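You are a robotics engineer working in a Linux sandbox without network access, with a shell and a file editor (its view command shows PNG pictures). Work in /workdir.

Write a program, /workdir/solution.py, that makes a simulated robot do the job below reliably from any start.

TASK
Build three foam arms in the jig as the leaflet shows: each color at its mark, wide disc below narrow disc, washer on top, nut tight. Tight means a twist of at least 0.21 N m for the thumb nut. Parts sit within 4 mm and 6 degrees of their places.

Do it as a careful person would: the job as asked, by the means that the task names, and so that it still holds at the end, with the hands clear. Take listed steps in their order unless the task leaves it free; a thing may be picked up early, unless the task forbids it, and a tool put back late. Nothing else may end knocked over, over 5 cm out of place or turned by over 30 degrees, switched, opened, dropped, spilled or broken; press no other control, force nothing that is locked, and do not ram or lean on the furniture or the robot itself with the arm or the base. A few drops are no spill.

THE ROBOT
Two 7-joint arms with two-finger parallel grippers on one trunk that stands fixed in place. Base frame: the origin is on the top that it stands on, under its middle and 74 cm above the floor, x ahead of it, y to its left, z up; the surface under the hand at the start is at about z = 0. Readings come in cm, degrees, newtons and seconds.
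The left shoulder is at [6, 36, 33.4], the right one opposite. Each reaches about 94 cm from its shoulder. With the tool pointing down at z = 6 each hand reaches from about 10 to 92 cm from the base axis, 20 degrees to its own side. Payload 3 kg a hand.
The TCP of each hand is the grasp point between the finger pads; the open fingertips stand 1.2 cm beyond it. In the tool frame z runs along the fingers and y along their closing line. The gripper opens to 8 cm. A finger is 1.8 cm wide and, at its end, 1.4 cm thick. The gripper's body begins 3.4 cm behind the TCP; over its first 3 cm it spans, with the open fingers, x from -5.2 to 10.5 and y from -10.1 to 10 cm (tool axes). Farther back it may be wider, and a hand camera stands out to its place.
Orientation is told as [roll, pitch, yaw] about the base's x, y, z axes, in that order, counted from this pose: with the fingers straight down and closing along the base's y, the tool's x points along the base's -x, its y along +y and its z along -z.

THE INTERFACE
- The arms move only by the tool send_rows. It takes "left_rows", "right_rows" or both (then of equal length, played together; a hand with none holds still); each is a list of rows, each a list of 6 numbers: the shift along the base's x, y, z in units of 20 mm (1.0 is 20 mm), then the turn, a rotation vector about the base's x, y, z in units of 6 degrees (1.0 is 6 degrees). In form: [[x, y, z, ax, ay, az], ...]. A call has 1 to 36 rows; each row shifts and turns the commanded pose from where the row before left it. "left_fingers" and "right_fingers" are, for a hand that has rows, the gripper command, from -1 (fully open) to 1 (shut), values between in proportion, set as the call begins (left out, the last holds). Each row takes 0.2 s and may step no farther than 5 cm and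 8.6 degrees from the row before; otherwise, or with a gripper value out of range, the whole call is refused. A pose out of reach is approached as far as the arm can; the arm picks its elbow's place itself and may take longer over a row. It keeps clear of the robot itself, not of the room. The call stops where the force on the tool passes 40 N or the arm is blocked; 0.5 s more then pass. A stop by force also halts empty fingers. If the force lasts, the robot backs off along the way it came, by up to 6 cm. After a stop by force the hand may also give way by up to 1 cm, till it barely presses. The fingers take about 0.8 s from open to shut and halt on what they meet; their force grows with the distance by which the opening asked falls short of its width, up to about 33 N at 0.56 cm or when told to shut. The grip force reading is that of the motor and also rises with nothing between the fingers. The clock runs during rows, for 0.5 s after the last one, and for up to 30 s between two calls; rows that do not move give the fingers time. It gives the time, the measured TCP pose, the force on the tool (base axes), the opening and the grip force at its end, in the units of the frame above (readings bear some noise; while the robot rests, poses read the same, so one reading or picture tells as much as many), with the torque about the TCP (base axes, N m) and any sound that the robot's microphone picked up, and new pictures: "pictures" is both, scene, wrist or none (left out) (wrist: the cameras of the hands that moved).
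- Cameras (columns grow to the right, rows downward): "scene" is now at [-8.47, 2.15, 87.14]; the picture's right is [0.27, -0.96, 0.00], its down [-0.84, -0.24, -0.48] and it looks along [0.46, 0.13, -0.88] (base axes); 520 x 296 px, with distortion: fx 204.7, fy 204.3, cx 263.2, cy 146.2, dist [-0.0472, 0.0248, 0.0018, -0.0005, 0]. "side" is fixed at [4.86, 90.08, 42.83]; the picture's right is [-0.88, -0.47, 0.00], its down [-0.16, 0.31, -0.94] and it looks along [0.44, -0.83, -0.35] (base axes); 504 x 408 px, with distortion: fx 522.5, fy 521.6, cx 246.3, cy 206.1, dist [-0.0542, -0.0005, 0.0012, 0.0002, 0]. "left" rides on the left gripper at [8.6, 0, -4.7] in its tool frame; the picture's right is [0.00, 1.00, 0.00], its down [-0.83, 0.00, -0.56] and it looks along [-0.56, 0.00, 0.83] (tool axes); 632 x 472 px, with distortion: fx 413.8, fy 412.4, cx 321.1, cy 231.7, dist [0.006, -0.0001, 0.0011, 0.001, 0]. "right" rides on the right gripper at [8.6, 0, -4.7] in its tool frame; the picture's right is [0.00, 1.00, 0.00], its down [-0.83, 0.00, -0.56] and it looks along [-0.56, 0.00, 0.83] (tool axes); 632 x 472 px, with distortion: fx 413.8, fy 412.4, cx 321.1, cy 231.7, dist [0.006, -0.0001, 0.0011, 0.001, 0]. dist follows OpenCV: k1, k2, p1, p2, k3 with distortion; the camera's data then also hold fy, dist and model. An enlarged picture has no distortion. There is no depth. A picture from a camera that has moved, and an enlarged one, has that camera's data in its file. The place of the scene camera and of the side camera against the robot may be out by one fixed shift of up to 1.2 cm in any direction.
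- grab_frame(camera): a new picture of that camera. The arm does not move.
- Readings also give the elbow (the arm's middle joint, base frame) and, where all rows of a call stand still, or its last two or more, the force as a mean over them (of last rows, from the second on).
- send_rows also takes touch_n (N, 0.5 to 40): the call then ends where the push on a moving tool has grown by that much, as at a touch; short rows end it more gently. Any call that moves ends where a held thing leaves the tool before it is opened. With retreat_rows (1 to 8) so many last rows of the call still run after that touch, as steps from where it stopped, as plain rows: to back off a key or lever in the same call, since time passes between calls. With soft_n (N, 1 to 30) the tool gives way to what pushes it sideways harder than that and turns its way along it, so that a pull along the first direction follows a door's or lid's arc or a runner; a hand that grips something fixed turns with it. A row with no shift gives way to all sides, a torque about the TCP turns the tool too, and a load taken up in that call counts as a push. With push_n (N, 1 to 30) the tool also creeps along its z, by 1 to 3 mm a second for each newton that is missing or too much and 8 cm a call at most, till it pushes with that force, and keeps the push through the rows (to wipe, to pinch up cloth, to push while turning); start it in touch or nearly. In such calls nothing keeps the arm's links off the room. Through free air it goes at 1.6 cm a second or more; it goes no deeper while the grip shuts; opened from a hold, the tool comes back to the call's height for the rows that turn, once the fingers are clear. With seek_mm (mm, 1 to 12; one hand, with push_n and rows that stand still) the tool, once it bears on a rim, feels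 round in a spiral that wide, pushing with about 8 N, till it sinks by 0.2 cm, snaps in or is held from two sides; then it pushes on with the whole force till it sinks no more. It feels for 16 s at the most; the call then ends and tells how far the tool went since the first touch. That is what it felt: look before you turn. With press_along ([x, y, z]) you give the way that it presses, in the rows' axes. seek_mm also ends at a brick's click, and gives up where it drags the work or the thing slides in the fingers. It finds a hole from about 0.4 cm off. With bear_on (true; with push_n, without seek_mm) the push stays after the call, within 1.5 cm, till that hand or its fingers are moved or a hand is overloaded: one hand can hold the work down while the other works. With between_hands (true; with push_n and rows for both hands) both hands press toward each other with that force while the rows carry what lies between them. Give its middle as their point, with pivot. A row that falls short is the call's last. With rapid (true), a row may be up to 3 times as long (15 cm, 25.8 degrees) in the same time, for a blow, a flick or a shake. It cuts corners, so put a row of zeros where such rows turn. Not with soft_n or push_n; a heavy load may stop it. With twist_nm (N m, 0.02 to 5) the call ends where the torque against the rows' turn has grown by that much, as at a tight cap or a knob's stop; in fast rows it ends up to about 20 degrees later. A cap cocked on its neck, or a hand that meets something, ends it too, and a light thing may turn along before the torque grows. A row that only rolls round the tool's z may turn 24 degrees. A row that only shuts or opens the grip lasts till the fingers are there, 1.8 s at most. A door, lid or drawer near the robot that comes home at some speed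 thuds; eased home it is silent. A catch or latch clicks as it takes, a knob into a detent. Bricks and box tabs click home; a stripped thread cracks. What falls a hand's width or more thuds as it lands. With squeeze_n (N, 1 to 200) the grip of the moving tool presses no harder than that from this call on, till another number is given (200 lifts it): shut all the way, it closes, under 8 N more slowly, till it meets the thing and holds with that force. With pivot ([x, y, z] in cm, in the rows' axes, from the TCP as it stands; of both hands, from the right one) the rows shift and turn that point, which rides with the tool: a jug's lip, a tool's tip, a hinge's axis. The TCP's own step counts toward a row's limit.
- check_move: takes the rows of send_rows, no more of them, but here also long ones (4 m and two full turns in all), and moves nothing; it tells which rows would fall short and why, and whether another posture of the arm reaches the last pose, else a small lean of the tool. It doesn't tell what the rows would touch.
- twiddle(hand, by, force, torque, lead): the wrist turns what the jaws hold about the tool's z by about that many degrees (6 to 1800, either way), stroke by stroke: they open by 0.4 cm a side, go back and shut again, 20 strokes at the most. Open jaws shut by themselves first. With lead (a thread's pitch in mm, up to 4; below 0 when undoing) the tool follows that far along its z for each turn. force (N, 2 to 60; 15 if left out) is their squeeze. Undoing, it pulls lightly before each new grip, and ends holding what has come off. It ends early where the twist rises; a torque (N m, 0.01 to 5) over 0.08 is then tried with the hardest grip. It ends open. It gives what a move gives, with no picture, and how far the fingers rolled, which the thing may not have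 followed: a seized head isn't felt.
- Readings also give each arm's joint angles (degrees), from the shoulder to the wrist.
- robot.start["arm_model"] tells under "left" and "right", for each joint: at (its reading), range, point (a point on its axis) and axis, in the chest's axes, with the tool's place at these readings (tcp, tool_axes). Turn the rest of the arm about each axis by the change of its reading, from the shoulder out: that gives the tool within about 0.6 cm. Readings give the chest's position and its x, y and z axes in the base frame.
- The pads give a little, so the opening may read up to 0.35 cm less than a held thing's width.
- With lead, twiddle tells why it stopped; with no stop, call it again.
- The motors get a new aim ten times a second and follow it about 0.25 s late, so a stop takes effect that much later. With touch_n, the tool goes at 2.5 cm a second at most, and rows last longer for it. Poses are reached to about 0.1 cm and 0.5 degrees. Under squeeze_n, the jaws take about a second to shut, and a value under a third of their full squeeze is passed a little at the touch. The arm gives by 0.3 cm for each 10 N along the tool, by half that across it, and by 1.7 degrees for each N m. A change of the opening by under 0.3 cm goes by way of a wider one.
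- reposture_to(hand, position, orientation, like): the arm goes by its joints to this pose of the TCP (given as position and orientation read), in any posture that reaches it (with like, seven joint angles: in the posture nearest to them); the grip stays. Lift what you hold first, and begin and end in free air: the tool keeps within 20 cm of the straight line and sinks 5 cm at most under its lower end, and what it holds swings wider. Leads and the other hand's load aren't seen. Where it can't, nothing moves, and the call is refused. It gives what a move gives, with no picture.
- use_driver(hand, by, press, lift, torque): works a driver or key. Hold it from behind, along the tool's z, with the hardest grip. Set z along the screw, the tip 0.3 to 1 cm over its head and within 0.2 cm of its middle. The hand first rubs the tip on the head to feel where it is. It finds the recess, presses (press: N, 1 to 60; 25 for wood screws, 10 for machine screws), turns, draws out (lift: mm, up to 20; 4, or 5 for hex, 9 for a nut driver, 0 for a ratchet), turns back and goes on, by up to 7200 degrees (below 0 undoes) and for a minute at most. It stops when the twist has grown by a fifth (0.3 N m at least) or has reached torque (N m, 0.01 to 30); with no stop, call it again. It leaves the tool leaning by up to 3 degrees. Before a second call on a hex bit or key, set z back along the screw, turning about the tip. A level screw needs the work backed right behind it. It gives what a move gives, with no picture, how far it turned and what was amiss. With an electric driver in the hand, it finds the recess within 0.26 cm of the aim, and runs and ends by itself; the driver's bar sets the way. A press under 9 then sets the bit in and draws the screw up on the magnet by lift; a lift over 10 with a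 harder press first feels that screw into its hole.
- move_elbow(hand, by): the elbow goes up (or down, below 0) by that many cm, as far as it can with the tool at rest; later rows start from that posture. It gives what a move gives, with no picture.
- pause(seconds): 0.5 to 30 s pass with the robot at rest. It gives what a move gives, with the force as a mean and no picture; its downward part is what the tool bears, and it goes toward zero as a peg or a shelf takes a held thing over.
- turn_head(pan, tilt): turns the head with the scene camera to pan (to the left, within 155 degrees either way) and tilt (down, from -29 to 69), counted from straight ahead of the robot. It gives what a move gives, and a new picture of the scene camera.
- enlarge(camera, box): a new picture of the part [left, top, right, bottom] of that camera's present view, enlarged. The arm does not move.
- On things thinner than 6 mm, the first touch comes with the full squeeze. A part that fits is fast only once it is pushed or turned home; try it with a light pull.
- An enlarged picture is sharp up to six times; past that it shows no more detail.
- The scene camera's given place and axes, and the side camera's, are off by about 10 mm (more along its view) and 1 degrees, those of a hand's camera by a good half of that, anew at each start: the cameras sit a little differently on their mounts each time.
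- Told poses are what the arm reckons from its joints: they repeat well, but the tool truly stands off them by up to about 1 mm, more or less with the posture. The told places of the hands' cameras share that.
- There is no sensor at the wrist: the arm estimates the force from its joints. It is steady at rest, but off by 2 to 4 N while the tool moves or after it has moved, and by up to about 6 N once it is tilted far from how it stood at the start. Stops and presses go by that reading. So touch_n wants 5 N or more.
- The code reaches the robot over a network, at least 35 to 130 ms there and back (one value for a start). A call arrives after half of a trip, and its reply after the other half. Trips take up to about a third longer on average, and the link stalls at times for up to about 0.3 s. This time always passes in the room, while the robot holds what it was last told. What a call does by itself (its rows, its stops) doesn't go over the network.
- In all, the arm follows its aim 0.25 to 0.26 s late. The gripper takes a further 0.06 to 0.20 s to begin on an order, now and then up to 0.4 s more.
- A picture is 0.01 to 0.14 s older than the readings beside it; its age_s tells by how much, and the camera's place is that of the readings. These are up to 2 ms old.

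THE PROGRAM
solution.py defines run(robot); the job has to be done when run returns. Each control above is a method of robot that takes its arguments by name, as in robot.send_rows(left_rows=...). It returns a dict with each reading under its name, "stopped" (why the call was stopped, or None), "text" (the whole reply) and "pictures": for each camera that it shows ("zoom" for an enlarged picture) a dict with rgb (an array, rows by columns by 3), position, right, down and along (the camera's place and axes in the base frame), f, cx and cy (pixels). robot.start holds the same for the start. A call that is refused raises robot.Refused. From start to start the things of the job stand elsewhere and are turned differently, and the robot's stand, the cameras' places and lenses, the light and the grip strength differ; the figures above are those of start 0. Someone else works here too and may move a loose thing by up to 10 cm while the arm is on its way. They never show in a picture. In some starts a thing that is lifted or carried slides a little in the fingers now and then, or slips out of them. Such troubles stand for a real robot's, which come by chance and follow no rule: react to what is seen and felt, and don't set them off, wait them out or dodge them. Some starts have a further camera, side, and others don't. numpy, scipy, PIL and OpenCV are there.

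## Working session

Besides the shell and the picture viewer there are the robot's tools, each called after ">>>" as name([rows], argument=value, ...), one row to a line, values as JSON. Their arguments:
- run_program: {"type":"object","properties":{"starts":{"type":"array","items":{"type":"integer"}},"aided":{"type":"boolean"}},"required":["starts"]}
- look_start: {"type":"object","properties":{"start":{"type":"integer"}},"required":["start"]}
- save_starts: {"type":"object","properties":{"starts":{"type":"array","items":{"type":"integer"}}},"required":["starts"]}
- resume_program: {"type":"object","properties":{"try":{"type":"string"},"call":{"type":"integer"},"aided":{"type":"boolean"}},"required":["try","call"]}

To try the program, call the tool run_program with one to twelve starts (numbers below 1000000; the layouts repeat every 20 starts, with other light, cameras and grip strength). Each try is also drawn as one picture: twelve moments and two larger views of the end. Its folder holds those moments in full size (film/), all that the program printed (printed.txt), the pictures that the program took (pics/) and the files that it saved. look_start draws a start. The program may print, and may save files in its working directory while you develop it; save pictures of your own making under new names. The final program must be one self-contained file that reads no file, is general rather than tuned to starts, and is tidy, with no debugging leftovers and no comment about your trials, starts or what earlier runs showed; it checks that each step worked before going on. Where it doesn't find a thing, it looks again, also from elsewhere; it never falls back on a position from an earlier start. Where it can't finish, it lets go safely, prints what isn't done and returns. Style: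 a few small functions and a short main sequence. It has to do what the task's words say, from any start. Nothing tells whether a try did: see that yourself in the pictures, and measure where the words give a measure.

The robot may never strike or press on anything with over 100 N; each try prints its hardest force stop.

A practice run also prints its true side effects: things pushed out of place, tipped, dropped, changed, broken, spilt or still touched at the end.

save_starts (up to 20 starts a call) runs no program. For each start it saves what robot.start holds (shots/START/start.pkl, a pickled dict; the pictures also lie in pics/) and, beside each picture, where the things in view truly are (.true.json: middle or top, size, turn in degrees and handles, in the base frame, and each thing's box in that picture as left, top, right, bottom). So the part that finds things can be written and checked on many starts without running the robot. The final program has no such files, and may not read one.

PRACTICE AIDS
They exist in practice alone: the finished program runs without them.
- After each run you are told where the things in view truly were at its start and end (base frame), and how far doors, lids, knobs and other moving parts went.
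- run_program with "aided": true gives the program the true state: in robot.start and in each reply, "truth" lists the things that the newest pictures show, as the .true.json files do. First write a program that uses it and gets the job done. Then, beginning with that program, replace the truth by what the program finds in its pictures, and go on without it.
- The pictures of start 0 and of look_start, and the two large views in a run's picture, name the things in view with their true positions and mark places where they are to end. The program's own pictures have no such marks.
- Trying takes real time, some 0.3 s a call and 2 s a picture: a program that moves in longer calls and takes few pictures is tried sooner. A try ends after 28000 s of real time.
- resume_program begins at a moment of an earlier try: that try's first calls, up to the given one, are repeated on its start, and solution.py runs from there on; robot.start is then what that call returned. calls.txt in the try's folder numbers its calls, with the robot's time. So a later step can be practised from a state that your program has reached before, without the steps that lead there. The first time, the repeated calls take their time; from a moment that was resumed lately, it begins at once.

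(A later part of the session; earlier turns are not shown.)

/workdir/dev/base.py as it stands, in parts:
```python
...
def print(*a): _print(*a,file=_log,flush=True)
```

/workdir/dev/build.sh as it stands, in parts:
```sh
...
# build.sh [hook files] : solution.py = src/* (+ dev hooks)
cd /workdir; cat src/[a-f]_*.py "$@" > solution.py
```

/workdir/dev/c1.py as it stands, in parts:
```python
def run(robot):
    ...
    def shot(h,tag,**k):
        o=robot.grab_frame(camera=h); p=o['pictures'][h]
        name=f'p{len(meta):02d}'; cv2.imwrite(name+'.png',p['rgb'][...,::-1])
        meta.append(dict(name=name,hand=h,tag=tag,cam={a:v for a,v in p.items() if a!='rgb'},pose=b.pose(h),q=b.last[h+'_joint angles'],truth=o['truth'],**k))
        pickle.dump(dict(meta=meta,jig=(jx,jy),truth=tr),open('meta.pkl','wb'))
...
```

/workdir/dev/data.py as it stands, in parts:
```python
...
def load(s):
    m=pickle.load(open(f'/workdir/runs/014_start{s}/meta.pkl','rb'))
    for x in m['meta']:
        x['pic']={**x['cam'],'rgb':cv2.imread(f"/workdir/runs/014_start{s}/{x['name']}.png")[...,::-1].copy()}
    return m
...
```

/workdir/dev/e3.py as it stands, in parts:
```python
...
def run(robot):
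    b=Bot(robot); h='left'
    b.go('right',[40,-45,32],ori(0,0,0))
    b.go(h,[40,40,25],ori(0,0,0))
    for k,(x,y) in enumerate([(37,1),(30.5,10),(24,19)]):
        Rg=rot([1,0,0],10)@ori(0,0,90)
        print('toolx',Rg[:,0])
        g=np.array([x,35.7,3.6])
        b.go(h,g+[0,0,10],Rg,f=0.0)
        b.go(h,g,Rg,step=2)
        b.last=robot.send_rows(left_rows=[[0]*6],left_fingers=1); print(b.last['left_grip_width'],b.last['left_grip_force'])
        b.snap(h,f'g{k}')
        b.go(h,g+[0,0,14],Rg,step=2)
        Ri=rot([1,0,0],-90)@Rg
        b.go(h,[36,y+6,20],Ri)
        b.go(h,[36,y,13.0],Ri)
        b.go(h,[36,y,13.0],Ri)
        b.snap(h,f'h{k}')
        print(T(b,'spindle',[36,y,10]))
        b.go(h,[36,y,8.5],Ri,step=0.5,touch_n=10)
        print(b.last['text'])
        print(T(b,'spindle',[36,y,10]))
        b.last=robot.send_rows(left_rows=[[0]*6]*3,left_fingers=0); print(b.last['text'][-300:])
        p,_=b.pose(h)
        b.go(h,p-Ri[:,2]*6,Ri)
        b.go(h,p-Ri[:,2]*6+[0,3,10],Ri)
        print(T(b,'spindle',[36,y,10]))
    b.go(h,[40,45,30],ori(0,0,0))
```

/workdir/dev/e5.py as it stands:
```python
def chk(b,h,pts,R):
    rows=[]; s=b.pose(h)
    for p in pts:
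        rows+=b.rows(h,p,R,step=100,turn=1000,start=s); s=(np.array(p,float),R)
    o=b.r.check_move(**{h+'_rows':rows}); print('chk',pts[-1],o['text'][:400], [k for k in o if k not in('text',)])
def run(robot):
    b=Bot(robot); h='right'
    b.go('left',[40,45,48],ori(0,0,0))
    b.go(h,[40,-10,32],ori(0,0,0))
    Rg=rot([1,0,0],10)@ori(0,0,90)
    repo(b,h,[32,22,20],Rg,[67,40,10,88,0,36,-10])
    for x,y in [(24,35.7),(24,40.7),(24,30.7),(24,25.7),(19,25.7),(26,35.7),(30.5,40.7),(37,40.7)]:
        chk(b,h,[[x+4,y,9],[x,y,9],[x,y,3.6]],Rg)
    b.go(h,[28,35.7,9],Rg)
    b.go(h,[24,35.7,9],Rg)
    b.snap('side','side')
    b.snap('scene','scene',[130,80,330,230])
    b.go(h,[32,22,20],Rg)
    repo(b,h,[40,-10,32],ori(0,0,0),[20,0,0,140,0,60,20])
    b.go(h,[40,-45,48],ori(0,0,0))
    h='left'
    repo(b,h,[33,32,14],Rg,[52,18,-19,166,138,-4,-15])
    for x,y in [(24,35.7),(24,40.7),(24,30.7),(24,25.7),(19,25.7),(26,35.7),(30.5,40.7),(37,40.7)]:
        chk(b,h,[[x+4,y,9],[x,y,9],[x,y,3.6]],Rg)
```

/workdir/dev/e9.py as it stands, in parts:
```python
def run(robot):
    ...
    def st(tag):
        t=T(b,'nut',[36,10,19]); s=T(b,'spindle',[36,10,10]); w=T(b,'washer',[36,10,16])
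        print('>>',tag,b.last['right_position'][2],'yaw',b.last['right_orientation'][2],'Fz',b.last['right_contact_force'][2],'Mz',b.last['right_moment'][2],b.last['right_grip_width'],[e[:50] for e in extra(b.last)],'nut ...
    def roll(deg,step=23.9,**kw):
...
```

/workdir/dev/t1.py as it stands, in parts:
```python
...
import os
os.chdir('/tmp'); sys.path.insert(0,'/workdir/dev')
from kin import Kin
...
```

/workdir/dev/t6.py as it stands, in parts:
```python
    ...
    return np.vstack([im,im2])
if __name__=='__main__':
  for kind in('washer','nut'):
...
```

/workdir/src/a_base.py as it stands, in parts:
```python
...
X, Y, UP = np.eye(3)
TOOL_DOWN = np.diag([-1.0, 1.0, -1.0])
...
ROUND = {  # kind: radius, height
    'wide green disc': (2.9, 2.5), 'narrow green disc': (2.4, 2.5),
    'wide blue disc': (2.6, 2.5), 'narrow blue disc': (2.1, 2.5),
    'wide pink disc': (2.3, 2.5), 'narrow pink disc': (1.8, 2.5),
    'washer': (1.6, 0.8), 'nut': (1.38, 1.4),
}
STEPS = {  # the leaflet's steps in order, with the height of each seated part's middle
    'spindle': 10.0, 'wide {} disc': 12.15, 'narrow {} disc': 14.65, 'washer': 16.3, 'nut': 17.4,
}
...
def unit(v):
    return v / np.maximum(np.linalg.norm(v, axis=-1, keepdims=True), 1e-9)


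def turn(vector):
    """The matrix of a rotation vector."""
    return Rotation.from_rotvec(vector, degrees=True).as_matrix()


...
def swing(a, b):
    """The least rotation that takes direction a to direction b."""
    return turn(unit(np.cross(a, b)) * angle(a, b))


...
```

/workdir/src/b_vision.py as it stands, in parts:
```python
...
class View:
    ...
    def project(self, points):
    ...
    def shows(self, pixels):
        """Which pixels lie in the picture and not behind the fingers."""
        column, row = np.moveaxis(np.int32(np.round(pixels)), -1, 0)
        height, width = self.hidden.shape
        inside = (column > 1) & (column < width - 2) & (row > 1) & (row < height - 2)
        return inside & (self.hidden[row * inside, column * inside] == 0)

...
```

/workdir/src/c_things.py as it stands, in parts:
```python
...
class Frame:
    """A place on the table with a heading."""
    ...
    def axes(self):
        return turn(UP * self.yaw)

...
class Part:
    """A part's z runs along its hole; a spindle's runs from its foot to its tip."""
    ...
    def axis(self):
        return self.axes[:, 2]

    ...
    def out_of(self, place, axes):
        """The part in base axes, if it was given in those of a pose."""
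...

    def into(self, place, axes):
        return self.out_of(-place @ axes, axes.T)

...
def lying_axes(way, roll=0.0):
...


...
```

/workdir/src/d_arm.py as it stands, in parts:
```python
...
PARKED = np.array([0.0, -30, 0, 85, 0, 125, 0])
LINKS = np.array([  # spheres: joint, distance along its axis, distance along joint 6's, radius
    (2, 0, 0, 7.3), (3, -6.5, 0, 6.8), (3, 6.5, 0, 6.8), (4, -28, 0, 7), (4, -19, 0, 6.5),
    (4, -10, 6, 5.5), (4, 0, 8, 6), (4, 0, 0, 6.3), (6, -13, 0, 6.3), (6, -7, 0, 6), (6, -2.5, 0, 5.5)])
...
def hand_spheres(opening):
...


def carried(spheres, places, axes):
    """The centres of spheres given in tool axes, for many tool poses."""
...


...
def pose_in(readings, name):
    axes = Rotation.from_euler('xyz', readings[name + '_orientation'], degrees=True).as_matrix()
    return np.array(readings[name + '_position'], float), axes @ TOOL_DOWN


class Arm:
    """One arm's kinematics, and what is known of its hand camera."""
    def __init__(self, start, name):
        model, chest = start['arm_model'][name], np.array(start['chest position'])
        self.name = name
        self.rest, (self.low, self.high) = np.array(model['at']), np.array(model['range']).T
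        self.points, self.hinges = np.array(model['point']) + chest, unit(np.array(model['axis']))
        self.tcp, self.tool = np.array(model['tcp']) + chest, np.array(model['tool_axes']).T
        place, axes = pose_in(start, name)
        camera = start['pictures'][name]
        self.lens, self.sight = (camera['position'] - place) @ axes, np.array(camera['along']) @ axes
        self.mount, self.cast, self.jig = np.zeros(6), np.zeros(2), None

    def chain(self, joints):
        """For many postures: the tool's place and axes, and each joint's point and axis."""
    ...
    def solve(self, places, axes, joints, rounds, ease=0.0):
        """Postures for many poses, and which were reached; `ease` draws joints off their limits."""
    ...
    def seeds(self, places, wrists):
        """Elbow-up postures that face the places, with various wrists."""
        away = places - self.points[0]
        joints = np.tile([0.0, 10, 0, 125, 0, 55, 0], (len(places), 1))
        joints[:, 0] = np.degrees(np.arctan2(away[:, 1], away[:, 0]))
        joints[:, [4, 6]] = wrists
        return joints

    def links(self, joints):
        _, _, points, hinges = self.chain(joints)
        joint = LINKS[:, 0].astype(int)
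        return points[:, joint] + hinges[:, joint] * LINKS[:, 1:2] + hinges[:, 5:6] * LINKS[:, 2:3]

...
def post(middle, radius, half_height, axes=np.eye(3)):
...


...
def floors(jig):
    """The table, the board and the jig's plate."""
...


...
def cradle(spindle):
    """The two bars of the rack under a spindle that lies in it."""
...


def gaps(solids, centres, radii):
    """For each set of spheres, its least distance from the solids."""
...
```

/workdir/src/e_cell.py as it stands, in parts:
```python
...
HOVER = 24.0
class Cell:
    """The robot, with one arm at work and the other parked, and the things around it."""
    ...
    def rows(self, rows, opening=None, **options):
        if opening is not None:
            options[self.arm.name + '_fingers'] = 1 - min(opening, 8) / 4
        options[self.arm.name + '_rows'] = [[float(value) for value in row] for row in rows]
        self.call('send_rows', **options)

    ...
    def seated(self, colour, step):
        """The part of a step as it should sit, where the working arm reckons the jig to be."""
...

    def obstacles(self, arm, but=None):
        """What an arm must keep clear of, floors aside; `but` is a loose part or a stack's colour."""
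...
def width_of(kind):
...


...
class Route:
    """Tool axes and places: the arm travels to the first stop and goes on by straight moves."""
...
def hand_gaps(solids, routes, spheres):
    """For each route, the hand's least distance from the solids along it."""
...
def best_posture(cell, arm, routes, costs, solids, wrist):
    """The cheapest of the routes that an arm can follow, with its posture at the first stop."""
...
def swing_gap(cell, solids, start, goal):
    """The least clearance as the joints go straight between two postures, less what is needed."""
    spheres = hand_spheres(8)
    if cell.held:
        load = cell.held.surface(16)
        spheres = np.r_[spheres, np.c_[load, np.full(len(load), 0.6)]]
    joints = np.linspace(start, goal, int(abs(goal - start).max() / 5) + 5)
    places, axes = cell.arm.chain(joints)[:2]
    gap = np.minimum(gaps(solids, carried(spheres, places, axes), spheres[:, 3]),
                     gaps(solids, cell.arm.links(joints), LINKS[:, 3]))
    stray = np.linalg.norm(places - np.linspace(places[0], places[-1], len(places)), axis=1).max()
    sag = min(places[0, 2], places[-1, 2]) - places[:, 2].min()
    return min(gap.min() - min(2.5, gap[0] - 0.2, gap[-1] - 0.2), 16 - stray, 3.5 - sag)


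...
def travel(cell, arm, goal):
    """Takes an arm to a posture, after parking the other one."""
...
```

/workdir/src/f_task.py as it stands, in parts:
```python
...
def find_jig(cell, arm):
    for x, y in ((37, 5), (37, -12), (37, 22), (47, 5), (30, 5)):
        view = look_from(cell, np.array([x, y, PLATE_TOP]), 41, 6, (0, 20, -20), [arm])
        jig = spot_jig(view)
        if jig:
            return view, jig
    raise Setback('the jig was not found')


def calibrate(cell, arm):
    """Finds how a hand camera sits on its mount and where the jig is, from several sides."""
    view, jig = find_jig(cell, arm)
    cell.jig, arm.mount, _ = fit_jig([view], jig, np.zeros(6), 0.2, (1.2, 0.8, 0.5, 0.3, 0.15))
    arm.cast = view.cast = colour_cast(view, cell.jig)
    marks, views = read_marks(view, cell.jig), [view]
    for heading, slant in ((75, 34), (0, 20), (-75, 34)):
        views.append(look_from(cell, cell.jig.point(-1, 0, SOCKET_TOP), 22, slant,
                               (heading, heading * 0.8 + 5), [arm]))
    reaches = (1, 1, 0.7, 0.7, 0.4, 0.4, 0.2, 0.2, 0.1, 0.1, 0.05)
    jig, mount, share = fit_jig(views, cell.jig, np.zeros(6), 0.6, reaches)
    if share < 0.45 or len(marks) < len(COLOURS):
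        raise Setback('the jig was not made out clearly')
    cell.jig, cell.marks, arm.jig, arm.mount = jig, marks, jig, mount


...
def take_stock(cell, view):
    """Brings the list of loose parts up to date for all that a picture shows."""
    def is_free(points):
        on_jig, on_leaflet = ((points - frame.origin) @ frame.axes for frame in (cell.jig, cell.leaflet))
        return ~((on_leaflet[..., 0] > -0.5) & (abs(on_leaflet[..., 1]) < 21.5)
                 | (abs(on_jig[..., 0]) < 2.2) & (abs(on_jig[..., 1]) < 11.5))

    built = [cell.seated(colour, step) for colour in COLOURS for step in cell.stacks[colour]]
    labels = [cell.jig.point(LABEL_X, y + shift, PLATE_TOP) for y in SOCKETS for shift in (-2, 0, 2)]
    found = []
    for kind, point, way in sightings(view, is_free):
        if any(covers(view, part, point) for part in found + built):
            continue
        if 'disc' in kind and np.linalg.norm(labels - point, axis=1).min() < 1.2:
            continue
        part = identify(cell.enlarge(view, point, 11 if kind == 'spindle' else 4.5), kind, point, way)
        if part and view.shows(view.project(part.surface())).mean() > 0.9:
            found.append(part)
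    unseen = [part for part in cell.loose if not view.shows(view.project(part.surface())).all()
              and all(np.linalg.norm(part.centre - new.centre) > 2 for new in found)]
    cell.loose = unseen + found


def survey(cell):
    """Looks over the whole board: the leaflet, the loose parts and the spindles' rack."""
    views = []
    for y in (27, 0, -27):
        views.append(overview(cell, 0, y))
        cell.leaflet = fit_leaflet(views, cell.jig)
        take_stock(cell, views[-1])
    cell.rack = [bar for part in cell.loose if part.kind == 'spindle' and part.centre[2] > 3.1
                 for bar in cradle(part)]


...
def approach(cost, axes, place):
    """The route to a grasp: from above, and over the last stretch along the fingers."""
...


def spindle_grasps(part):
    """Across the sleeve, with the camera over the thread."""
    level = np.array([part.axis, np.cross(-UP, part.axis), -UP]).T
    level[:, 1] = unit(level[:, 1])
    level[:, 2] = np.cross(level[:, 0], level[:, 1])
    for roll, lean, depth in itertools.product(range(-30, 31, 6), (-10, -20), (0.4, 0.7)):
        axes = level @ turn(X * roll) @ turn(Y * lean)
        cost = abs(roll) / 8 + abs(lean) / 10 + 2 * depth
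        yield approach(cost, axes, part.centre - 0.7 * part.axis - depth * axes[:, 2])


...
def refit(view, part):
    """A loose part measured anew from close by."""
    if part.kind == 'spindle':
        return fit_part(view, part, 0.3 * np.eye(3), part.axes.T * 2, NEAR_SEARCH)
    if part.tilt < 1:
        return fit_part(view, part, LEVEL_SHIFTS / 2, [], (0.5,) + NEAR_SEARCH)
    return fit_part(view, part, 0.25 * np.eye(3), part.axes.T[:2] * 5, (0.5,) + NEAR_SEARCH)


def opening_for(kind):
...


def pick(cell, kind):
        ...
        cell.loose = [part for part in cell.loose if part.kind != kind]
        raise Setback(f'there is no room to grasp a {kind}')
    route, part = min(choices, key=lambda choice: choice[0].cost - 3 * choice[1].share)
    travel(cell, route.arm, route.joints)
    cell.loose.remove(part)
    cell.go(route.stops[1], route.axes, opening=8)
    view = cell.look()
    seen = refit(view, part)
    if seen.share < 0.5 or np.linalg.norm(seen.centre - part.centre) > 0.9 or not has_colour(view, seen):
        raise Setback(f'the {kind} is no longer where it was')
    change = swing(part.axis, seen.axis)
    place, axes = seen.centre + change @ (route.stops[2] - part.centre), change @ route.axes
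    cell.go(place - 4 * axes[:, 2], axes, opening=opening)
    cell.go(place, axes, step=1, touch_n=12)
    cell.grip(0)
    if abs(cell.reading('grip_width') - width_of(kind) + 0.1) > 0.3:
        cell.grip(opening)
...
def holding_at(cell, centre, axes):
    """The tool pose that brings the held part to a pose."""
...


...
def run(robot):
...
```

```bash
cd /workdir && cat > dev/mock.py <<'E'
"""kinematic mock + truth vision, to debug planner and logic"""
import sys,glob,json,pickle,time,copy,os
import numpy as np
os.chdir('/workdir')
exec(''.join(open(f).read() for f in sorted(glob.glob('/workdir/src/[a-f]_*.py'))))
np.set_printoptions(precision=1,suppress=True,linewidth=220)
def kind_of(n): return 'spindle' if 'spindle' in n else n.replace('foam ','').replace('thick ','').replace('thumb ','')
def truth(s):
    seen={}
    for f in glob.glob(f'shots/{s}/pics/*.true.json'):
        for t in json.load(open(f))['things']: seen[(t['name'],tuple(t['centre']))]=t
    T=list(seen.values()); sp=[t for t in T if 'spindle' in t['name']]
    jx=max(t['centre'][0] for t in sp)-2; jy=sp[0]['centre'][1]-25
    parts=[]
    for t in T:
        c=np.array(t['centre'],float)
        if 'leaflet' in t['name']: leaf=Frame(np.array([c[0]-9.6,c[1],0]),0); continue
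        k=kind_of(t['name'])
        if k=='spindle': ax=lying_axes(-Y)
        else:
            d=c[:2]-[jx,jy]; e=abs(d)-[17,35]; out=np.zeros(3); i=np.argmin(abs(e)); out[i]=np.sign(d[i])
            ax=turn(np.cross(UP,out)*t['tilt'])
        parts.append(Part(k,c,ax,1.0))
    return Frame(np.array([jx+1,jy,0.]),0),leaf,parts
class Mock:
    class Refused(Exception): pass
    def __init__(s,n,verbose=False):
        s.start=pickle.load(open(f'shots/{n}/start.pkl','rb')); s.jig,s.leaf,s.parts=truth(n)
        s.arms={h:Arm(s.start,h) for h in('left','right')}
        s.q={h:s.arms[h].rest.copy() for h in s.arms}; s.w={h:8. for h in s.arms}; s.held={h:None for h in s.arms}
        s.t=0; s.verbose=verbose; s.cpu=time.process_time(); s.cpus=[]; s.log=[]; s.calls=0
    def pose(s,h):
        p,R=s.arms[h].chain(s.q[h][None])[:2]; return p[0],R[0]
    def enter(s):
        d=time.process_time()-s.cpu; s.t+=d+.1; s.cpus.append(d); s.calls+=1
    def reply(s,text=''):
        r={'stopped':None,'text':text,'clock':s.t,'pictures':{}}
        for h in s.arms:
            p,R=s.pose(h); r[h+'_position']=p.tolist(); r[h+'_orientation']=Rotation.from_matrix(R@TOOL_DOWN).as_euler('xyz',degrees=True).tolist()
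            r[h+'_grip_width']=s.w[h]; r[h+'_joint angles']=s.q[h].tolist(); r[h+'_contact_force']=[0,0,0]; r[h+'_moment']=[0,0,0]
            if s.held[h]:
                part,rel=s.held[h]; n=rel.out_of(p,R); part.centre,part.axes=n.centre,n.axes
        s.cpu=time.process_time(); return r
    def reposture_to(s,hand,position,orientation,like):
        s.enter(); d=abs(s.q[hand]-like).max(); s.t+=1.2+d/45; s.q[hand]=np.array(like)
        if s.verbose: print(f'{s.t:6.1f} repost',hand,np.array(position),np.array(like).round())
        return s.reply()
    def step_to(s,h,p,R):
        q,ok=s.arms[h].solve(p[None],R[None],s.q[h][None],12); s.q[h]=q[0]
        if not ok[0]: print('   !! row not reached',h,p,q[0])
    def send_rows(s,**k):
        s.enter(); h='left' if 'left_rows' in k else 'right'; rows=np.array(k[h+'_rows']); assert 1<=len(rows)<=36
        p,R=s.pose(h)
        if h+'_fingers' in k:
            w=(1-k[h+'_fingers'])*4; assert -1<=k[h+'_fingers']<=1; s.t+=.6
            if w>s.w[h]+.05 and s.held[h]:
                part=s.held[h][0]; s.held[h]=None
                if np.linalg.norm((part.centre-s.jig.origin)[0])<1 and part.centre[2]>9:
                    st=[x for x in STEPS if x.split(' {} ')[0]==part.kind.split()[0]][0]
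                    if s.verbose or part.tilt>2: print('   released',part.kind,part.centre,'tilt %.0f'%part.tilt)
                    part.centre=np.r_[part.centre[:2],STEPS[st]]; part.axes=np.eye(3)
                else:
                    print('   laid down',part.kind,part.centre,'tilt %.0f'%part.tilt)
                    if part.kind!='spindle': part.axes=np.eye(3); part.centre[2]=1.2+ROUND[part.kind][1]/2
            if w<.5:
                near=min(s.parts,key=lambda x:np.linalg.norm(x.centre-p))
                if np.linalg.norm(near.centre-p)<1.7: s.held[h]=near,near.into(p,R); w=width_of(near.kind)-.07
            s.w[h]=w
        for r in rows:
            roll_only=np.linalg.norm(r[:3])<1e-6 and np.linalg.norm(np.cross(unit(r[3:]),R[:,2]))<.02
            assert np.linalg.norm(r[:3])*2<=5 and np.linalg.norm(r[3:])*6<=(24 if roll_only else 8.6),r
            p=p+r[:3]*2; R=turn(r[3:]*6)@R
            if abs(r).max()>0: s.step_to(h,p,R)
        if 'push_n' in k and s.held[h]:
            part=s.held[h][0]; floor=10 if part.kind=='spindle' else 18.1
            s.step_to(h,p-UP*np.clip(part.centre[2]-floor,0,1.3),R)
        s.t+=.2*len(rows)+.5
        if s.verbose>1: print(f'{s.t:6.1f} rows',h,len(rows),p,s.q[h].round(),{a:b for a,b in k.items() if 'rows' not in a})
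        return s.reply()
    def twiddle(s,hand,**k):
        s.enter(); s.t+=12; s.w[hand]=3.6
        if s.held[hand]: s.held[hand][0].centre[2]=17.4
        s.held[hand]=None; return s.reply('stopped: the twist at the wrist rose to the torque asked for')
    def picture(s,h):
        p,R=s.pose(h); c=s.start['pictures'][h]; p0,R0=pose_in(s.start,h); M=R@R0.T
        return {**c,'position':p+M@(c['position']-p0),**{k:M@c[k] for k in('right','down','along')}}
    def grab_frame(s,camera): s.enter(); s.cpu=time.process_time(); return {'pictures':{camera:s.picture(camera)}}
    def enlarge(s,camera,box): s.enter(); s.cpu=time.process_time(); return {'pictures':{'zoom':s.picture(camera)}}
def patch(m):
    g=globals()
    g['spot_jig']=lambda v:m.jig
    g['fit_jig']=lambda *a:(m.jig,np.zeros(6),1)
    g['colour_cast']=lambda *a:np.zeros(2)
    g['read_marks']=lambda *a:dict(green=9.,blue=0.,pink=-9.)
    g['fit_leaflet']=lambda *a:m.leaf
    g['has_colour']=lambda *a:True
    def near(kind,c):
        p=min((p for p in m.parts if p.kind==kind),key=lambda p:np.linalg.norm(p.centre-c)); return copy.deepcopy(p)
    def fit_part(view,part,*a):
        p=near(part.kind,part.centre)
        if np.linalg.norm(p.centre-part.centre)>1.5: return Part(part.kind,part.centre,part.axes,0.1)
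        return Part(p.kind,p.centre,swing(part.axis,p.axis*np.sign(p.axis@part.axis))@part.axes,1.)
    g['fit_part']=fit_part
    g['sightings']=lambda view,free,*a:[(p.kind,p.centre,None) for p in m.parts if p.centre[2]<6 and view.shows(view.project(p.centre))]
    g['identify']=lambda view,kind,point,*a:near(kind,point)
if __name__=='__main__':
    verbose=int(os.environ.get('V',0))
    for n in map(int,sys.argv[1:]):
        m=Mock(n,verbose); patch(m); print('== start',n,m.jig.origin,len(m.parts))
        if len(m.parts)<15: print('   (only',len(m.parts),'parts known)')
        run(m); c=np.array(m.cpus); print('   time %.0f calls %d cpu %.0f max %.1f'%(m.t,m.calls,c.sum(),c.max()))
E
sed -i 's/joints\[:, 0\] = np.degrees(np.arctan2(away\[:, 1\], away\[:, 0\]))/joints[:, 0] = np.degrees(np.arctan2(away[:, 1], away[:, 0])) * self.hinges[0, 2]/' src/d_arm.py
V=1 timeout 500 python3 dev/mock.py 0 2>&1 | head -80
```

```text
== start 0 [36. 10.  0.] 15
   2.7 repost right [ 32.9 -36.   73. ] [  0. -30.   0.  85.   0. 125.   0.]
   5.4 repost left [32.9 36.  73. ] [  0. -30.   0.  85.   0. 125.   0.]
At 5 s: no clear way was found.
At 7 s: no clear way was found.
At 8 s: no clear way was found.
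Not done: spindle of the green arm, spindle of the blue arm, spindle of the pink arm, wide green disc of the green arm, wide blue disc of the blue arm, wide pink disc of the pink arm, narrow green disc of the green arm, narrow blue disc of the blue arm, narrow pink disc of the pink arm, washer of the green arm, washer of the blue arm, washer of the pink arm, nut of the green arm, nut of the blue arm, nut of the pink arm
   time 8 calls 4 cpu 0 max 0.1
```

```bash
cd /workdir && cat > /tmp/d1.py <<'E'
import sys; sys.path.insert(0,'/workdir/dev')
import mock; from mock import *
m=Mock(0,1); patch(m)
cell=Cell(m)
travel(cell,cell.arms[1],PARKED)
def way(cell,goal):
    print('goal',goal,cell.arm.name)
    arm,start=cell.arm,cell.joints()
    solids=cell.obstacles(arm)+floors(cell.jig)
    joints=np.linspace(start,goal,12); places,axes=arm.chain(joints)[:2]; sp=hand_spheres(8)
    print(np.c_[joints,places,gaps(solids,carried(sp,places,axes),sp[:,3]),gaps(solids,arm.links(joints),LINKS[:,3])])
    print(swing_gap(cell,solids,start,goal))
    raise SystemExit
mock.way_to=way
find_jig(cell,cell.arms[0])
E
python3 /tmp/d1.py
```

```text
   2.7 repost right [ 32.9 -36.   73. ] [  0. -30.   0.  85.   0. 125.   0.]
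   5.4 repost left [32.9 36.  73. ] [  0. -30.   0.  85.   0. 125.   0.]
goal [ 44.6   6.8   0.  106.9  19.5  87.4  40. ] right
[[  0.  -30.    0.   85.    0.  125.    0.   32.9 -36.   73.    4.4   1.7]
 [  4.1 -26.7   0.   87.    1.8 121.6   3.6  36.4 -33.2  70.5   7.1   1.2]
 [  8.1 -23.3   0.   89.    3.5 118.2   7.3  39.5 -29.8  67.8  10.2   1.1]
 [ 12.2 -20.    0.   91.    5.3 114.8  10.9  41.9 -26.1  64.8  13.8   1.2]
 [ 16.2 -16.6   0.   93.    7.1 111.3  14.6  43.8 -22.1  61.6  17.7   1.6]
 [ 20.3 -13.3   0.   95.    8.8 107.9  18.2  44.9 -18.   58.2  21.9   2.4]
 [ 24.3  -9.9   0.   97.   10.6 104.5  21.8  45.4 -13.7  54.5  21.9   3.4]
 [ 28.4  -6.6   0.   98.9  12.4 101.1  25.5  45.1  -9.5  50.7  22.    4.6]
 [ 32.4  -3.2   0.  100.9  14.2  97.7  29.1  44.2  -5.4  46.8  22.7   6.2]
 [ 36.5   0.1   0.  102.9  15.9  94.3  32.8  42.7  -1.6  42.8  24.1   7.7]
 [ 40.5   3.4   0.  104.9  17.7  90.8  36.4  40.6   1.9  38.7  25.    8.9]
 [ 44.6   6.8   0.  106.9  19.5  87.4  40.   38.    5.   34.5  24.9  10.3]]
-0.4228728468381846
```

```bash
cd /workdir && python3 - <<'E'
import re
f='src/e_cell.py'; s=open(f).read()
s=s.replace("    return min(gap.min() - min(2.5, gap[0] - 0.2, gap[-1] - 0.2), 16 - stray, 3.5 - sag)",
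"    tightest_end = min(gap[0], gap[-1])\n    return min(gap.min() - min(2.5, tightest_end / 2, tightest_end - 0.3), 16 - stray, 3.5 - sag)")
open(f,'w').write(s)
E
V=1 timeout 500 python3 dev/mock.py 0 2>&1 | head -80
```

```text
== start 0 [36. 10.  0.] 15
   2.7 repost right [ 32.9 -36.   73. ] [  0. -30.   0.  85.   0. 125.   0.]
   5.4 repost left [32.9 36.  73. ] [  0. -30.   0.  85.   0. 125.   0.]
   7.7 repost right [38.   5.  34.5] [ 45.   7.   0. 107.  19.  87.  40.]
  10.5 repost right [34.1  6.4 17.8] [ 57.   7.  -1. 135.  -0.  38. -18.]
  13.3 repost right [34.6 10.  18.3] [ 55.  15.   0. 122.  15.  53.  45.]
  16.2 repost right [32.8 13.  17.8] [ 80.  15. -19. 125.   7.  41. 111.]
  18.9 repost right [50.1 -8.8 54.3] [40. -6. -9. 94.  4. 92. 56.]
  21.4 repost right [ 32.9 -36.   73. ] [  0. -30.   0.  85.   0. 125.   0.]
At 21 s: no clear way was found.
At 23 s: no clear way was found.
At 25 s: no clear way was found.
Not done: spindle of the green arm, spindle of the blue arm, spindle of the pink arm, wide green disc of the green arm, wide blue disc of the blue arm, wide pink disc of the pink arm, narrow green disc of the green arm, narrow blue disc of the blue arm, narrow pink disc of the pink arm, washer of the green arm, washer of the blue arm, washer of the pink arm, nut of the green arm, nut of the blue arm, nut of the pink arm
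   time 25 calls 14 cpu 1 max 0.2
```

```bash
cd /workdir && cat > /tmp/d1.py <<'E'
import sys; sys.path.insert(0,'/workdir/dev')
import mock; from mock import *
m=Mock(int(sys.argv[1]),0); patch(m)
orig=mock.way_to
def way(cell,goal):
    try: return orig(cell,goal)
    except Setback: pass
    print('goal',goal,cell.arm.name)
    arm,start=cell.arm,cell.joints()
    solids=cell.obstacles(arm)+floors(cell.jig)
    joints=np.linspace(start,goal,12); places,axes=arm.chain(joints)[:2]; sp=hand_spheres(8)
    print(np.c_[joints,places,gaps(solids,carried(sp,places,axes),sp[:,3]),gaps(solids,arm.links(joints),LINKS[:,3])])
    print(swing_gap(cell,solids,start,goal))
    raise SystemExit
mock.way_to=way
run(m)
E
python3 /tmp/d1.py 0
```

```text
goal [ 36.9  -4.3  -0.2 120.1  16.4  87.5  32.6] left
[[  0.  -30.    0.   85.    0.  125.    0.   32.9  36.   73.   33.9  12.3]
 [  3.4 -27.7  -0.   88.2   1.5 121.6   3.   35.9  33.7  70.3  32.4  12.6]
 [  6.7 -25.3  -0.   91.4   3.  118.2   5.9  38.5  31.   67.4  29.5  10.1]
 [ 10.1 -23.   -0.1  94.6   4.5 114.8   8.9  40.7  28.1  64.2  27.2   6.2]
 [ 13.4 -20.7  -0.1  97.8   6.  111.4  11.8  42.2  25.   60.8  25.4   3.1]
 [ 16.8 -18.3  -0.1 101.    7.5 108.   14.8  43.2  21.8  57.3  24.2   0.9]
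 [ 20.1 -16.   -0.1 104.2   9.  104.6  17.8  43.7  18.6  53.7  23.6  -0.4]
 [ 23.5 -13.6  -0.1 107.4  10.4 101.2  20.7  43.5  15.5  49.9  23.6  -0.8]
 [ 26.8 -11.3  -0.2 110.6  11.9  97.8  23.7  42.9  12.4  46.1  24.1  -0.4]
 [ 30.2  -9.   -0.2 113.8  13.4  94.4  26.6  41.7   9.6  42.2  25.1   0.8]
 [ 33.5  -6.6  -0.2 117.   14.9  90.9  29.6  40.1   7.1  38.3  25.3   2.8]
 [ 36.9  -4.3  -0.2 120.1  16.4  87.5  32.6  38.    5.   34.5  24.9   5.5]]
-3.341129389573595
```

```bash
cd /workdir && python3 - <<'E'
f='src/d_arm.py'; s=open(f).read()
s=s.replace("""        self.tcp, self.tool = np""","""        self.sense = np.sign(self.hinges[0, 2])  # one arm is the mirror image of the other
        self.tcp, self.tool = np""")
s=s.replace("* self.hinges[0, 2]\n","* self.sense\n")
s=s.replace("""        return points[:, joint] + hinges[:, joint] * LINKS[:, 1:2] + hinges[:, 5:6] * LINKS[:, 2:3]""",
"""        offsets = hinges[:, joint] * LINKS[:, 1:2] + hinges[:, 5:6] * LINKS[:, 2:3]
        return points[:, joint] + self.sense * offsets""")
open(f,'w').write(s)
E
V=1 timeout 500 python3 dev/mock.py 0 2>&1 | head -120
```

```text
== start 0 [36. 10.  0.] 15
   2.7 repost right [ 32.9 -36.   73. ] [  0. -30.   0.  85.   0. 125.   0.]
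   5.4 repost left [32.9 36.  73. ] [  0. -30.   0.  85.   0. 125.   0.]
   7.7 repost right [38.   5.  34.5] [ 45.   7.   0. 107.  19.  87.  40.]
  10.5 repost right [34.1  6.4 17.8] [ 57.   7.  -1. 135.  -0.  38. -18.]
  13.3 repost right [34.6 10.  18.3] [ 55.  15.   0. 122.  15.  53.  45.]
  16.2 repost right [32.8 13.  17.8] [ 80.  15. -19. 125.   7.  41. 111.]
  18.9 repost right [50.1 -8.8 54.3] [40. -6. -9. 94.  4. 92. 56.]
  21.4 repost right [ 32.9 -36.   73. ] [  0. -30.   0.  85.   0. 125.   0.]
  23.5 repost left [38.   5.  34.5] [ 37.  -4.  -0. 120.  16.  88.  33.]
  26.6 repost left [33.4  6.6 17.8] [ 30.  -9.  18. 155.   6.  34. 108.]
  29.8 repost left [34.6 10.  18.3] [ 39.  -7.   0. 150.  12.  49.  30.]
  32.7 repost left [34.  13.6 17.8] [ 39. -16.   0. 163.  -0.  34. -36.]
  35.5 repost left [37.  37.  34.5] [ -1. -24.  -0. 139.  -1.  93.  -1.]
  38.4 repost left [37.  10.  34.5] [ 33. -11.  -0. 127.  15.  88.  29.]
  41.9 repost left [ 37.  -17.   34.5] [52. 22.  0. 86. 22. 90. 49.]
  46.3 repost left [38.9 34.6 24. ] [ 16. -20.  -9. 151. -12.  68. 102.]
  58.6 repost left [36.1 19.4 29. ] [ -9. -11.   4. 154.  65.  96.  33.]
   released spindle [36.  19.  10.1] tilt 0
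  73.6 repost left [32.9 36.  73. ] [  0. -30.   0.  85.   0. 125.   0.]
  76.1 repost right [47.6 18.7 45.8] [ 42.  21.  15.  74.  -8.  79. -11.]
  78.0 repost right [30.5 34.6 24. ] [ 55.  37.  19.  83. -10.  52. -14.]
  91.3 repost right [36.   9.6 29. ] [ 38.  -3.   8. 145. 124.  55.  31.]
   released spindle [36.  10.  10.1] tilt 0
At 103 s: there is no room to grasp a spindle.
 108.2 repost right [37.  10.  34.5] [ 48.  12.   0. 100.  21.  87.  44.]
 111.3 repost right [ 37.  -17.   34.5] [ 25. -16.   0. 132.  12.  90.  22.]
 114.6 repost right [ 32.9 -36.   73. ] [  0. -30.   0.  85.   0. 125.   0.]
 117.1 repost left [37.  37.  34.5] [ -1. -24.  -0. 139.  -1.  93.  -1.]
At 117 s: there is no room to grasp a spindle.
At 119 s: there is no room to grasp a spindle.
At 121 s: there is no room to grasp a spindle.
At 124 s: there is no room to grasp a spindle.
At 126 s: there is no room to grasp a spindle.
At 128 s: there is no room to grasp a spindle.
At 130 s: there is no room to grasp a spindle.
Not done: spindle of the pink arm, wide green disc of the green arm, wide blue disc of the blue arm, wide pink disc of the pink arm, narrow green disc of the green arm, narrow blue disc of the blue arm, narrow pink disc of the pink arm, washer of the green arm, washer of the blue arm, washer of the pink arm, nut of the green arm, nut of the blue arm, nut of the pink arm
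 133.6 repost left [32.9 36.  73. ] [  0. -30.   0.  85.   0. 125.   0.]
   time 134 calls 169 cpu 4 max 0.8
```

```bash
cd /workdir && cat > /tmp/d2.py <<'E'
import sys; sys.path.insert(0,'/workdir/dev')
import mock; from mock import *
def setup(n):
    m=Mock(n,0); patch(m); cell=Cell(m); cell.jig=m.jig; cell.leaflet=m.leaf; cell.marks=dict(green=9.,blue=0.,pink=-9.)
    cell.loose=list(m.parts); cell.rack=[b for p in m.parts if p.kind=='spindle' for b in cradle(p)]
    return m,cell
if __name__=='__main__':
  for n in map(int,sys.argv[1:]):
    m,cell=setup(n)
    sp=sorted([p for p in m.parts if p.kind=='spindle'],key=lambda p:p.centre[0]); part=sp[0]
    for p in sp[1:]: cell.loose.remove(p)
    cell.stacks['green']=['spindle']; cell.stacks['blue']=['spindle']
    print(n,part.centre)
    arm=cell.arms[0]; S=hand_spheres(opening_for('spindle'))
    for r in spindle_grasps(part):
        if r.axes[0,2]>0.01: continue
        base=[post(a.points[0]*[1,1,0],10.3,42) for a in cell.arms]
        g=[hand_gaps(x,[r],S)[0] for x in (base,cell.rack,floors(cell.jig),cell.obstacles(arm,part))]
        b=best_posture(cell,arm,[r],np.zeros(1),cell.obstacles(arm,part)+floors(cell.jig),None)
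        print(r.axes[:,2].round(2),r.stops[2],np.round(g,2),round(b.cost,1),b.joints.round())
E
python3 /tmp/d2.py 0; grep -n "roll\|25" dev/e3.py dev/e4.py dev/e5.py | head -20
```

```text
0 [24.  35.   3.6]
[-0.5  0.2 -0.8] [24.2 35.6  3.9] [ 1.  -0.2  0.1 -0.2] 1.0 [ 49.  44.  25.  75.  16.  67. -26.]
[-0.5  0.2 -0.8] [24.3 35.6  4.2] [ 1.2 -0.1  0.3 -0.1] 1.0 [ 49.  44.  25.  74.  16.  67. -26.]
[-0.5  0.3 -0.8] [24.2 35.6  3.9] [ 1.  -1.3 -0.  -1.3] 0.8 [ 55.  34.  15.  89.  33.  54. -37.]
[-0.5  0.3 -0.8] [24.3 35.5  4.2] [ 1.2 -1.3  0.2 -1.3] 0.8 [ 55.  34.  15.  89.  33.  54. -37.]
[-0.4  0.2 -0.9] [24.2 35.6  4. ] [ 0.1 -0.   0.3 -0. ] 2.4 [ 50.  41.  25.  78.  11.  62. -24.]
[-0.4  0.2 -0.9] [24.3 35.6  4.2] [0.3 0.1 0.6 0.1] 2.3 [ 50.  41.  25.  78.  11.  63. -24.]
[-0.4  0.3 -0.9] [24.2 35.6  3.9] [ 0.2 -0.9  0.2 -0.9] 1.7 [ 33.  40.  43.  93.   4.  45. -22.]
[-0.4  0.3 -0.9] [24.3 35.5  4.2] [ 0.3 -0.9  0.5 -0.9] 1.7 [ 33.  40.  43.  93.   5.  45. -22.]
[-0.3  0.2 -0.9] [24.1 35.6  4. ] [-0.7  0.5  0.6 -0.7] 3.8 [ 52.  39.  24.  82.   6.  58. -21.]
[-0.3  0.2 -0.9] [24.2 35.6  4.3] [-0.6  0.7  0.9 -0.6] 3.7 [ 52.  39.  24.  82.   7.  58. -21.]
[-0.3  0.3 -0.9] [24.1 35.6  4. ] [-0.6 -0.4  0.5 -0.6] 1.9 [ 36.  37.  42.  96.  -0.  42. -18.]
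[-0.3  0.3 -0.9] [24.2 35.5  4.2] [-0.5 -0.2  0.8 -0.5] 1.8 [ 36.  37.  41.  96.  -0.  41. -19.]
[-0.2  0.2 -1. ] [24.1 35.6  4. ] [-1.4  1.3  0.9 -1.4] inf [ 80.  35. -10.  84.  24.  58. -30.]
[-0.2  0.2 -1. ] [24.1 35.6  4.3] [-1.4  1.5  1.2 -1.4] inf [ 80.  35. -10.  84.  24.  58. -30.]
[-0.2  0.3 -0.9] [24.1 35.6  4. ] [-1.4  0.5  0.8 -1.4] 2.2 [ 39.  35.  39.  98.  -5.  38. -15.]
[-0.2  0.3 -0.9] [24.1 35.5  4.2] [-1.4  0.7  1.1 -1.4] 2.2 [ 39.  35.  39.  98.  -5.  38. -15.]
[-0.1  0.2 -1. ] [24.  35.6  4. ] [-2.2  2.2  1.2 -2.2] inf [ 83.  34. -12.  87.  19.  54. -26.]
[-0.1  0.2 -1. ] [24.1 35.6  4.3] [-2.1  2.4  1.5 -2.1] inf [ 83.  34. -12.  87.  19.  53. -26.]
[-0.1  0.3 -0.9] [24.  35.6  4. ] [-2.1  1.4  1.1 -2.1] 2.0 [ 42.  33.  36. 100. -11.  36. -10.]
[-0.1  0.3 -0.9] [24.1 35.5  4.3] [-2.1  1.6  1.4 -2.1] 2.0 [ 42.  32.  36. 100. -11.  36. -11.]
[ 0.   0.2 -1. ] [24.  35.6  4. ] [-2.8  2.5  1.5 -2.8] inf [ 87.  33. -15.  89.  14.  50. -23.]
[ 0.   0.2 -1. ] [24.  35.6  4.3] [-2.8  2.8  1.8 -2.8] inf [ 87.  33. -15.  90.  14.  50. -23.]
[ 0.   0.3 -0.9] [24.  35.6  4. ] [-2.8  1.8  1.4 -2.8] 1.4 [ 46.  31.  33. 102. -18.  34.  -5.]
[ 0.   0.3 -0.9] [24.  35.5  4.3] [-2.8  2.1  1.7 -2.8] 1.3 [ 46.  31.  32. 102. -18.  33.  -5.]
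dev/e3.py:7:    b.go(h,[40,40,25],ori(0,0,0))
dev/e4.py:5:    for k,(x,y,th) in enumerate([(37,19,0),(30.5,10,0),(24,1,25)]):
dev/e4.py:19:        repo(b,h,[36,y-2,28],Ri,[10,40,30,130,125,50,0])
dev/e5.py:12:    for x,y in [(24,35.7),(24,40.7),(24,30.7),(24,25.7),(19,25.7),(26,35.7),(30.5,40.7),(37,40.7)]:
dev/e5.py:23:    for x,y in [(24,35.7),(24,40.7),(24,30.7),(24,25.7),(19,25.7),(26,35.7),(30.5,40.7),(37,40.7)]:
```

```bash
cd /workdir && python3 - <<'E'
f='src/f_task.py'; s=open(f).read()
s=s.replace("""    for roll, lean, depth in itertools.product(range(-30, 31, 6), (-10, -20), (0.4, 0.7)):
        axes = level @ turn(X * roll) @ turn(Y * lean)
        cost = abs(roll) / 8 + abs(lean) / 10 + 2 * depth
        yield approach(cost, axes, part.centre - 0.7 * part.axis - depth * axes[:, 2])""",
"""    for roll, lean, depth, back in itertools.product(range(-30, 31, 3), (10, 5), (0.4, 0.7), (0.7, 1.2)):
        axes = level @ turn(X * roll) @ turn(Y * -lean)
        cost = abs(roll) / 8 - lean / 10 + 2 * depth + back
        yield approach(cost, axes, part.centre - back * part.axis - depth * axes[:, 2])""")
open(f,'w').write(s)
E
V=1 timeout 500 python3 dev/mock.py 0 2>&1 | tail -n +20 | head -120
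```

```text
  76.0 repost left [32.9 36.  73. ] [  0. -30.   0.  85.   0. 125.   0.]
  78.5 repost right [47.5 18.8 45.8] [ 41.  22.  15.  72.  -5.  81. -13.]
  80.4 repost right [30.8 34.6 24. ] [ 54.  38.  20.  82.  -7.  54. -17.]
  93.8 repost right [36.   9.6 29. ] [ 40.  -3.   8. 146. 128.  53.  30.]
   released spindle [36.  10.  10.1] tilt 0
 110.0 repost right [27.2 35.6 24. ] [ 55.  49.  19.  62.  16.  77. -25.]
At 119 s: no clear way was found.
At 119 s: no clear way was found.
At 119 s: no clear way was found.
At 119 s: no clear way was found.
At 119 s: no clear way was found.
At 119 s: no clear way was found.
At 119 s: no clear way was found.
At 119 s: no clear way was found.
Not done: spindle of the pink arm, wide green disc of the green arm, wide blue disc of the blue arm, wide pink disc of the pink arm, narrow green disc of the green arm, narrow blue disc of the blue arm, narrow pink disc of the pink arm, washer of the green arm, washer of the blue arm, washer of the pink arm, nut of the green arm, nut of the blue arm, nut of the pink arm
At 119 s: no clear way was found.
At 119 s: no clear way was found.
At 119 s: no clear way was found.
   time 119 calls 105 cpu 5 max 2.0
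```

```bash
cd /workdir && python3 /tmp/d1.py 0
```

```text
goal [ 69.1   1.4   2.9 131.8   6.7  45.9 -82.6] right
[[ 56.5  47.4  19.7  65.6  16.2  74.5 -23.1  24.2  36.2  24.    1.    4.2]
 [ 57.6  43.2  18.2  71.7  15.3  71.9 -28.5  23.4  35.   24.1  -0.3   3.7]
 [ 58.8  39.1  16.6  77.7  14.4  69.3 -33.9  22.7  33.6  24.2  -1.2   2.8]
 [ 59.9  34.9  15.1  83.7  13.6  66.7 -39.3  22.2  32.   24.3  -1.1   2.4]
 [ 61.1  30.7  13.6  89.7  12.7  64.1 -44.7  21.9  30.2  24.4  -0.1   2.4]
 [ 62.2  26.5  12.1  95.7  11.9  61.5 -50.1  21.7  28.3  24.4   1.6   2.7]
 [ 63.4  22.3  10.5 101.7  11.   58.9 -55.5  21.5  26.1  24.5   3.5   3.5]
 [ 64.5  18.1   9.  107.8  10.2  56.3 -61.   21.5  23.9  24.5   4.5   4.8]
 [ 65.7  13.9   7.5 113.8   9.3  53.7 -66.4  21.4  21.4  24.5   6.1   5. ]
 [ 66.8   9.7   6.  119.8   8.4  51.1 -71.8  21.3  18.9  24.4   7.6   3.3]
 [ 68.    5.6   4.4 125.8   7.6  48.5 -77.2  21.2  16.3  24.3   9.3   1.9]
 [ 69.1   1.4   2.9 131.8   6.7  45.9 -82.6  21.   13.6  24.   10.1   0.9]]
-1.6770878698248775
```

```bash
cd /workdir && cat > /tmp/d3.py <<'E'
import sys; sys.path.insert(0,'/workdir/dev'); sys.path.insert(0,'/tmp')
from d2 import *
m,cell=setup(int(sys.argv[1]))
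sp=sorted([p for p in m.parts if p.kind=='spindle'],key=lambda p:p.centre[0]); part=sp[0]
for p in sp: cell.loose.remove(p)
cell.stacks['green']=['spindle']; cell.stacks['blue']=['spindle']
arm=cell.arms[0]
for roll,lean in((24,10),(24,5),(-24,10),(0,10)):
    level=np.array([part.axis,np.cross(-UP,part.axis),-UP]).T
    axes=level@turn(X*roll)@turn(Y*-lean); place=part.centre-.7*part.axis-.7*axes[:,2]
    cell.held=part.into(place,axes); seat=cell.seated('pink','spindle'); print('roll',roll,lean,axes[:,2])
    for yaw in range(0,360,90):
        place,axes=holding_at(cell,seat.centre,turn(UP*yaw)@seat.axes)
        r=Route(0,axes,[place+UP*(HOVER+5-place[2]),place,place-13*axes[:,2]+2*UP])
        S=hand_spheres(4)
        g=[hand_gaps(x,[r],S)[0] for x in (floors(cell.jig),cell.obstacles(arm))]
        b=best_posture(cell,arm,[r],np.zeros(1),cell.obstacles(arm)+floors(cell.jig),None)
        print('  ',axes[:,2].round(2),np.round(g,1),round(b.cost,1),b.joints.round())
        if axes[1,2]>.7:
            for p in r.stops:
                q,ok=arm.solve(p[None],axes[None],np.array([[10.,40,30,130,125,50,0]]),30)
                L=arm.links(q); print('      ',q[0].round(),ok,np.array([gaps(cell.obstacles(arm)+floors(cell.jig),L[:,i:i+1],LINKS[i:i+1,3])[0] for i in range(len(LINKS))]))
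E
python3 /tmp/d3.py 0
```

```text
roll 24 10 [ 0.4  0.2 -0.9]
   [ 0.4 -0.9 -0.2] [ 2.8 -3.8] inf [ 79.  26.  -8. 105. -46. 115. -36.]
   [ 0.9  0.4 -0.2] [2.8 3. ] 5.2 [  73.  -17.  -12.  160. -131.   55.  -30.]
   [-0.4  0.9 -0.2] [2.9 1.8] 1.3 [ 21.  -1.   6. 144.  86.  81.  37.]
       [-10.  -2.  36. 144.  87.  81.  37.] [ True] [12.9 11.2 16.2 15.2 13.5 21.7 23.3 20.6 18.7 19.1 19.6]
       [ -0.  33.  27. 136.  82.  67.  15.] [ True] [11.8 10.9 13.2 17.2 18.9 18.2  9.9 11.7  4.9  2.6  2.4]
       [-12.  26.  20. 137.  67.  78.  21.] [ True] [10.   5.5 13.6 14.  16.2 20.3 14.9 15.9  9.1  6.9  7. ]
   [-0.9 -0.4 -0.2] [ 3.1 -1.4] inf [ 50.  97.  41.   8.  63. 177. 105.]
roll 24 5 [ 0.4  0.1 -0.9]
   [ 0.4 -0.9 -0.1] [ 2.3 -4.1] inf [ 79.  28.  -8. 104. -48. 118. -37.]
   [ 0.9  0.4 -0.1] [2.3 2.5] 4.8 [  78.  -15.  -14.  161. -134.   62.  -26.]
   [-0.4  0.9 -0.1] [2.3 1.5] 2.6 [ 20.   1.   6. 144.  88.  85.  35.]
       [-11.   1.  37. 144.  88.  84.  35.] [ True] [12.6 10.7 16.1 15.1 13.5 22.  22.3 20.9 17.7 18.3 19.2]
       [ -2.  37.  26. 135.  82.  71.  13.] [ True] [11.5 10.3 13.1 17.8 19.6 16.9  8.5 10.2  3.1  1.1  1.2]
       [-12.  31.  19. 134.  67.  82.  19.] [ True] [ 9.3  4.7 13.3 13.  15.2 19.  14.1 13.4  6.2  4.3  4.8]
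   [-0.9 -0.4 -0.1] [ 2.5 -1.4] inf [ 48.  97.  39.   8.  72. 177. 112.]
roll -24 10 [-0.4  0.2 -0.9]
   [-0.4 -0.9 -0.2] [ 2.8 -3.8] inf [ 72.  47. -21.  71. -10. 142. -24.]
   [ 0.9 -0.4 -0.2] [ 2.8 -1.4] inf [ 85.   5.  -9. 137. -75.  88. -38.]
   [ 0.4  0.9 -0.2] [2.9 1.5] inf [ -34.   18.   65.  172.  -32.  -31. -194.]
       [  2. -27.  47. 162. 152.  54.  34.] [ True] [12.3 14.7 14.3 10.8  7.5 10.2 14.2 10.6  9.2 14.8 19.4]
       [ -1.  28.  35. 154. 148.  70. -12.] [ True] [12.5 12.3 13.6 12.9 12.4 17.1 10.1 11.7  3.4  3.7  2.4]
       [-13.   4.  35. 172. 137.  78.  -2.] [False] [12.2  9.8 15.9  8.5  3.8  9.3 11.2  4.8  2.6  7.2  7.8]
   [-0.9  0.4 -0.2] [ 3.1 -0.3] inf [ -46.   97.   97.  123.  -37.   82. -207.]
roll 0 10 [ 0.   0.2 -1. ]
   [ 0.  -1.  -0.2] [ 2.8 -3.8] inf [  47.   97.  -48.    8.  -68.  177. -119.]
   [ 1.  -0.  -0.2] [2.9 2. ] inf [ 80.  -7.  -7. 151. -99.  72. -36.]
   [ 0.   1.  -0.2] [3.1 1.6] 1.6 [ 24. -13.  10. 157. 114.  64.  34.]
       [ -6. -17.  40. 157. 116.  71.  37.] [ True] [13.6 13.4 13.3 13.4  9.1 14.9 19.7 13.5 16.4 19.5 20. ]
       [ -1.  29.  30. 147. 114.  64.   1.] [ True] [12.3 11.1 13.5 14.7 15.2 22.1 12.5 11.9  3.4  3.7  2.3]
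       [-16.  14.  24. 158.  95.  73.   8.] [ True] [10.7  6.  14.7 11.4  9.5 17.6 18.5 12.5 10.6  7.4  6.6]
   [-1.   0.  -0.2] [3.5 0.6] inf [ 144.   97.   18.    8. -106.  128. -207.]
```

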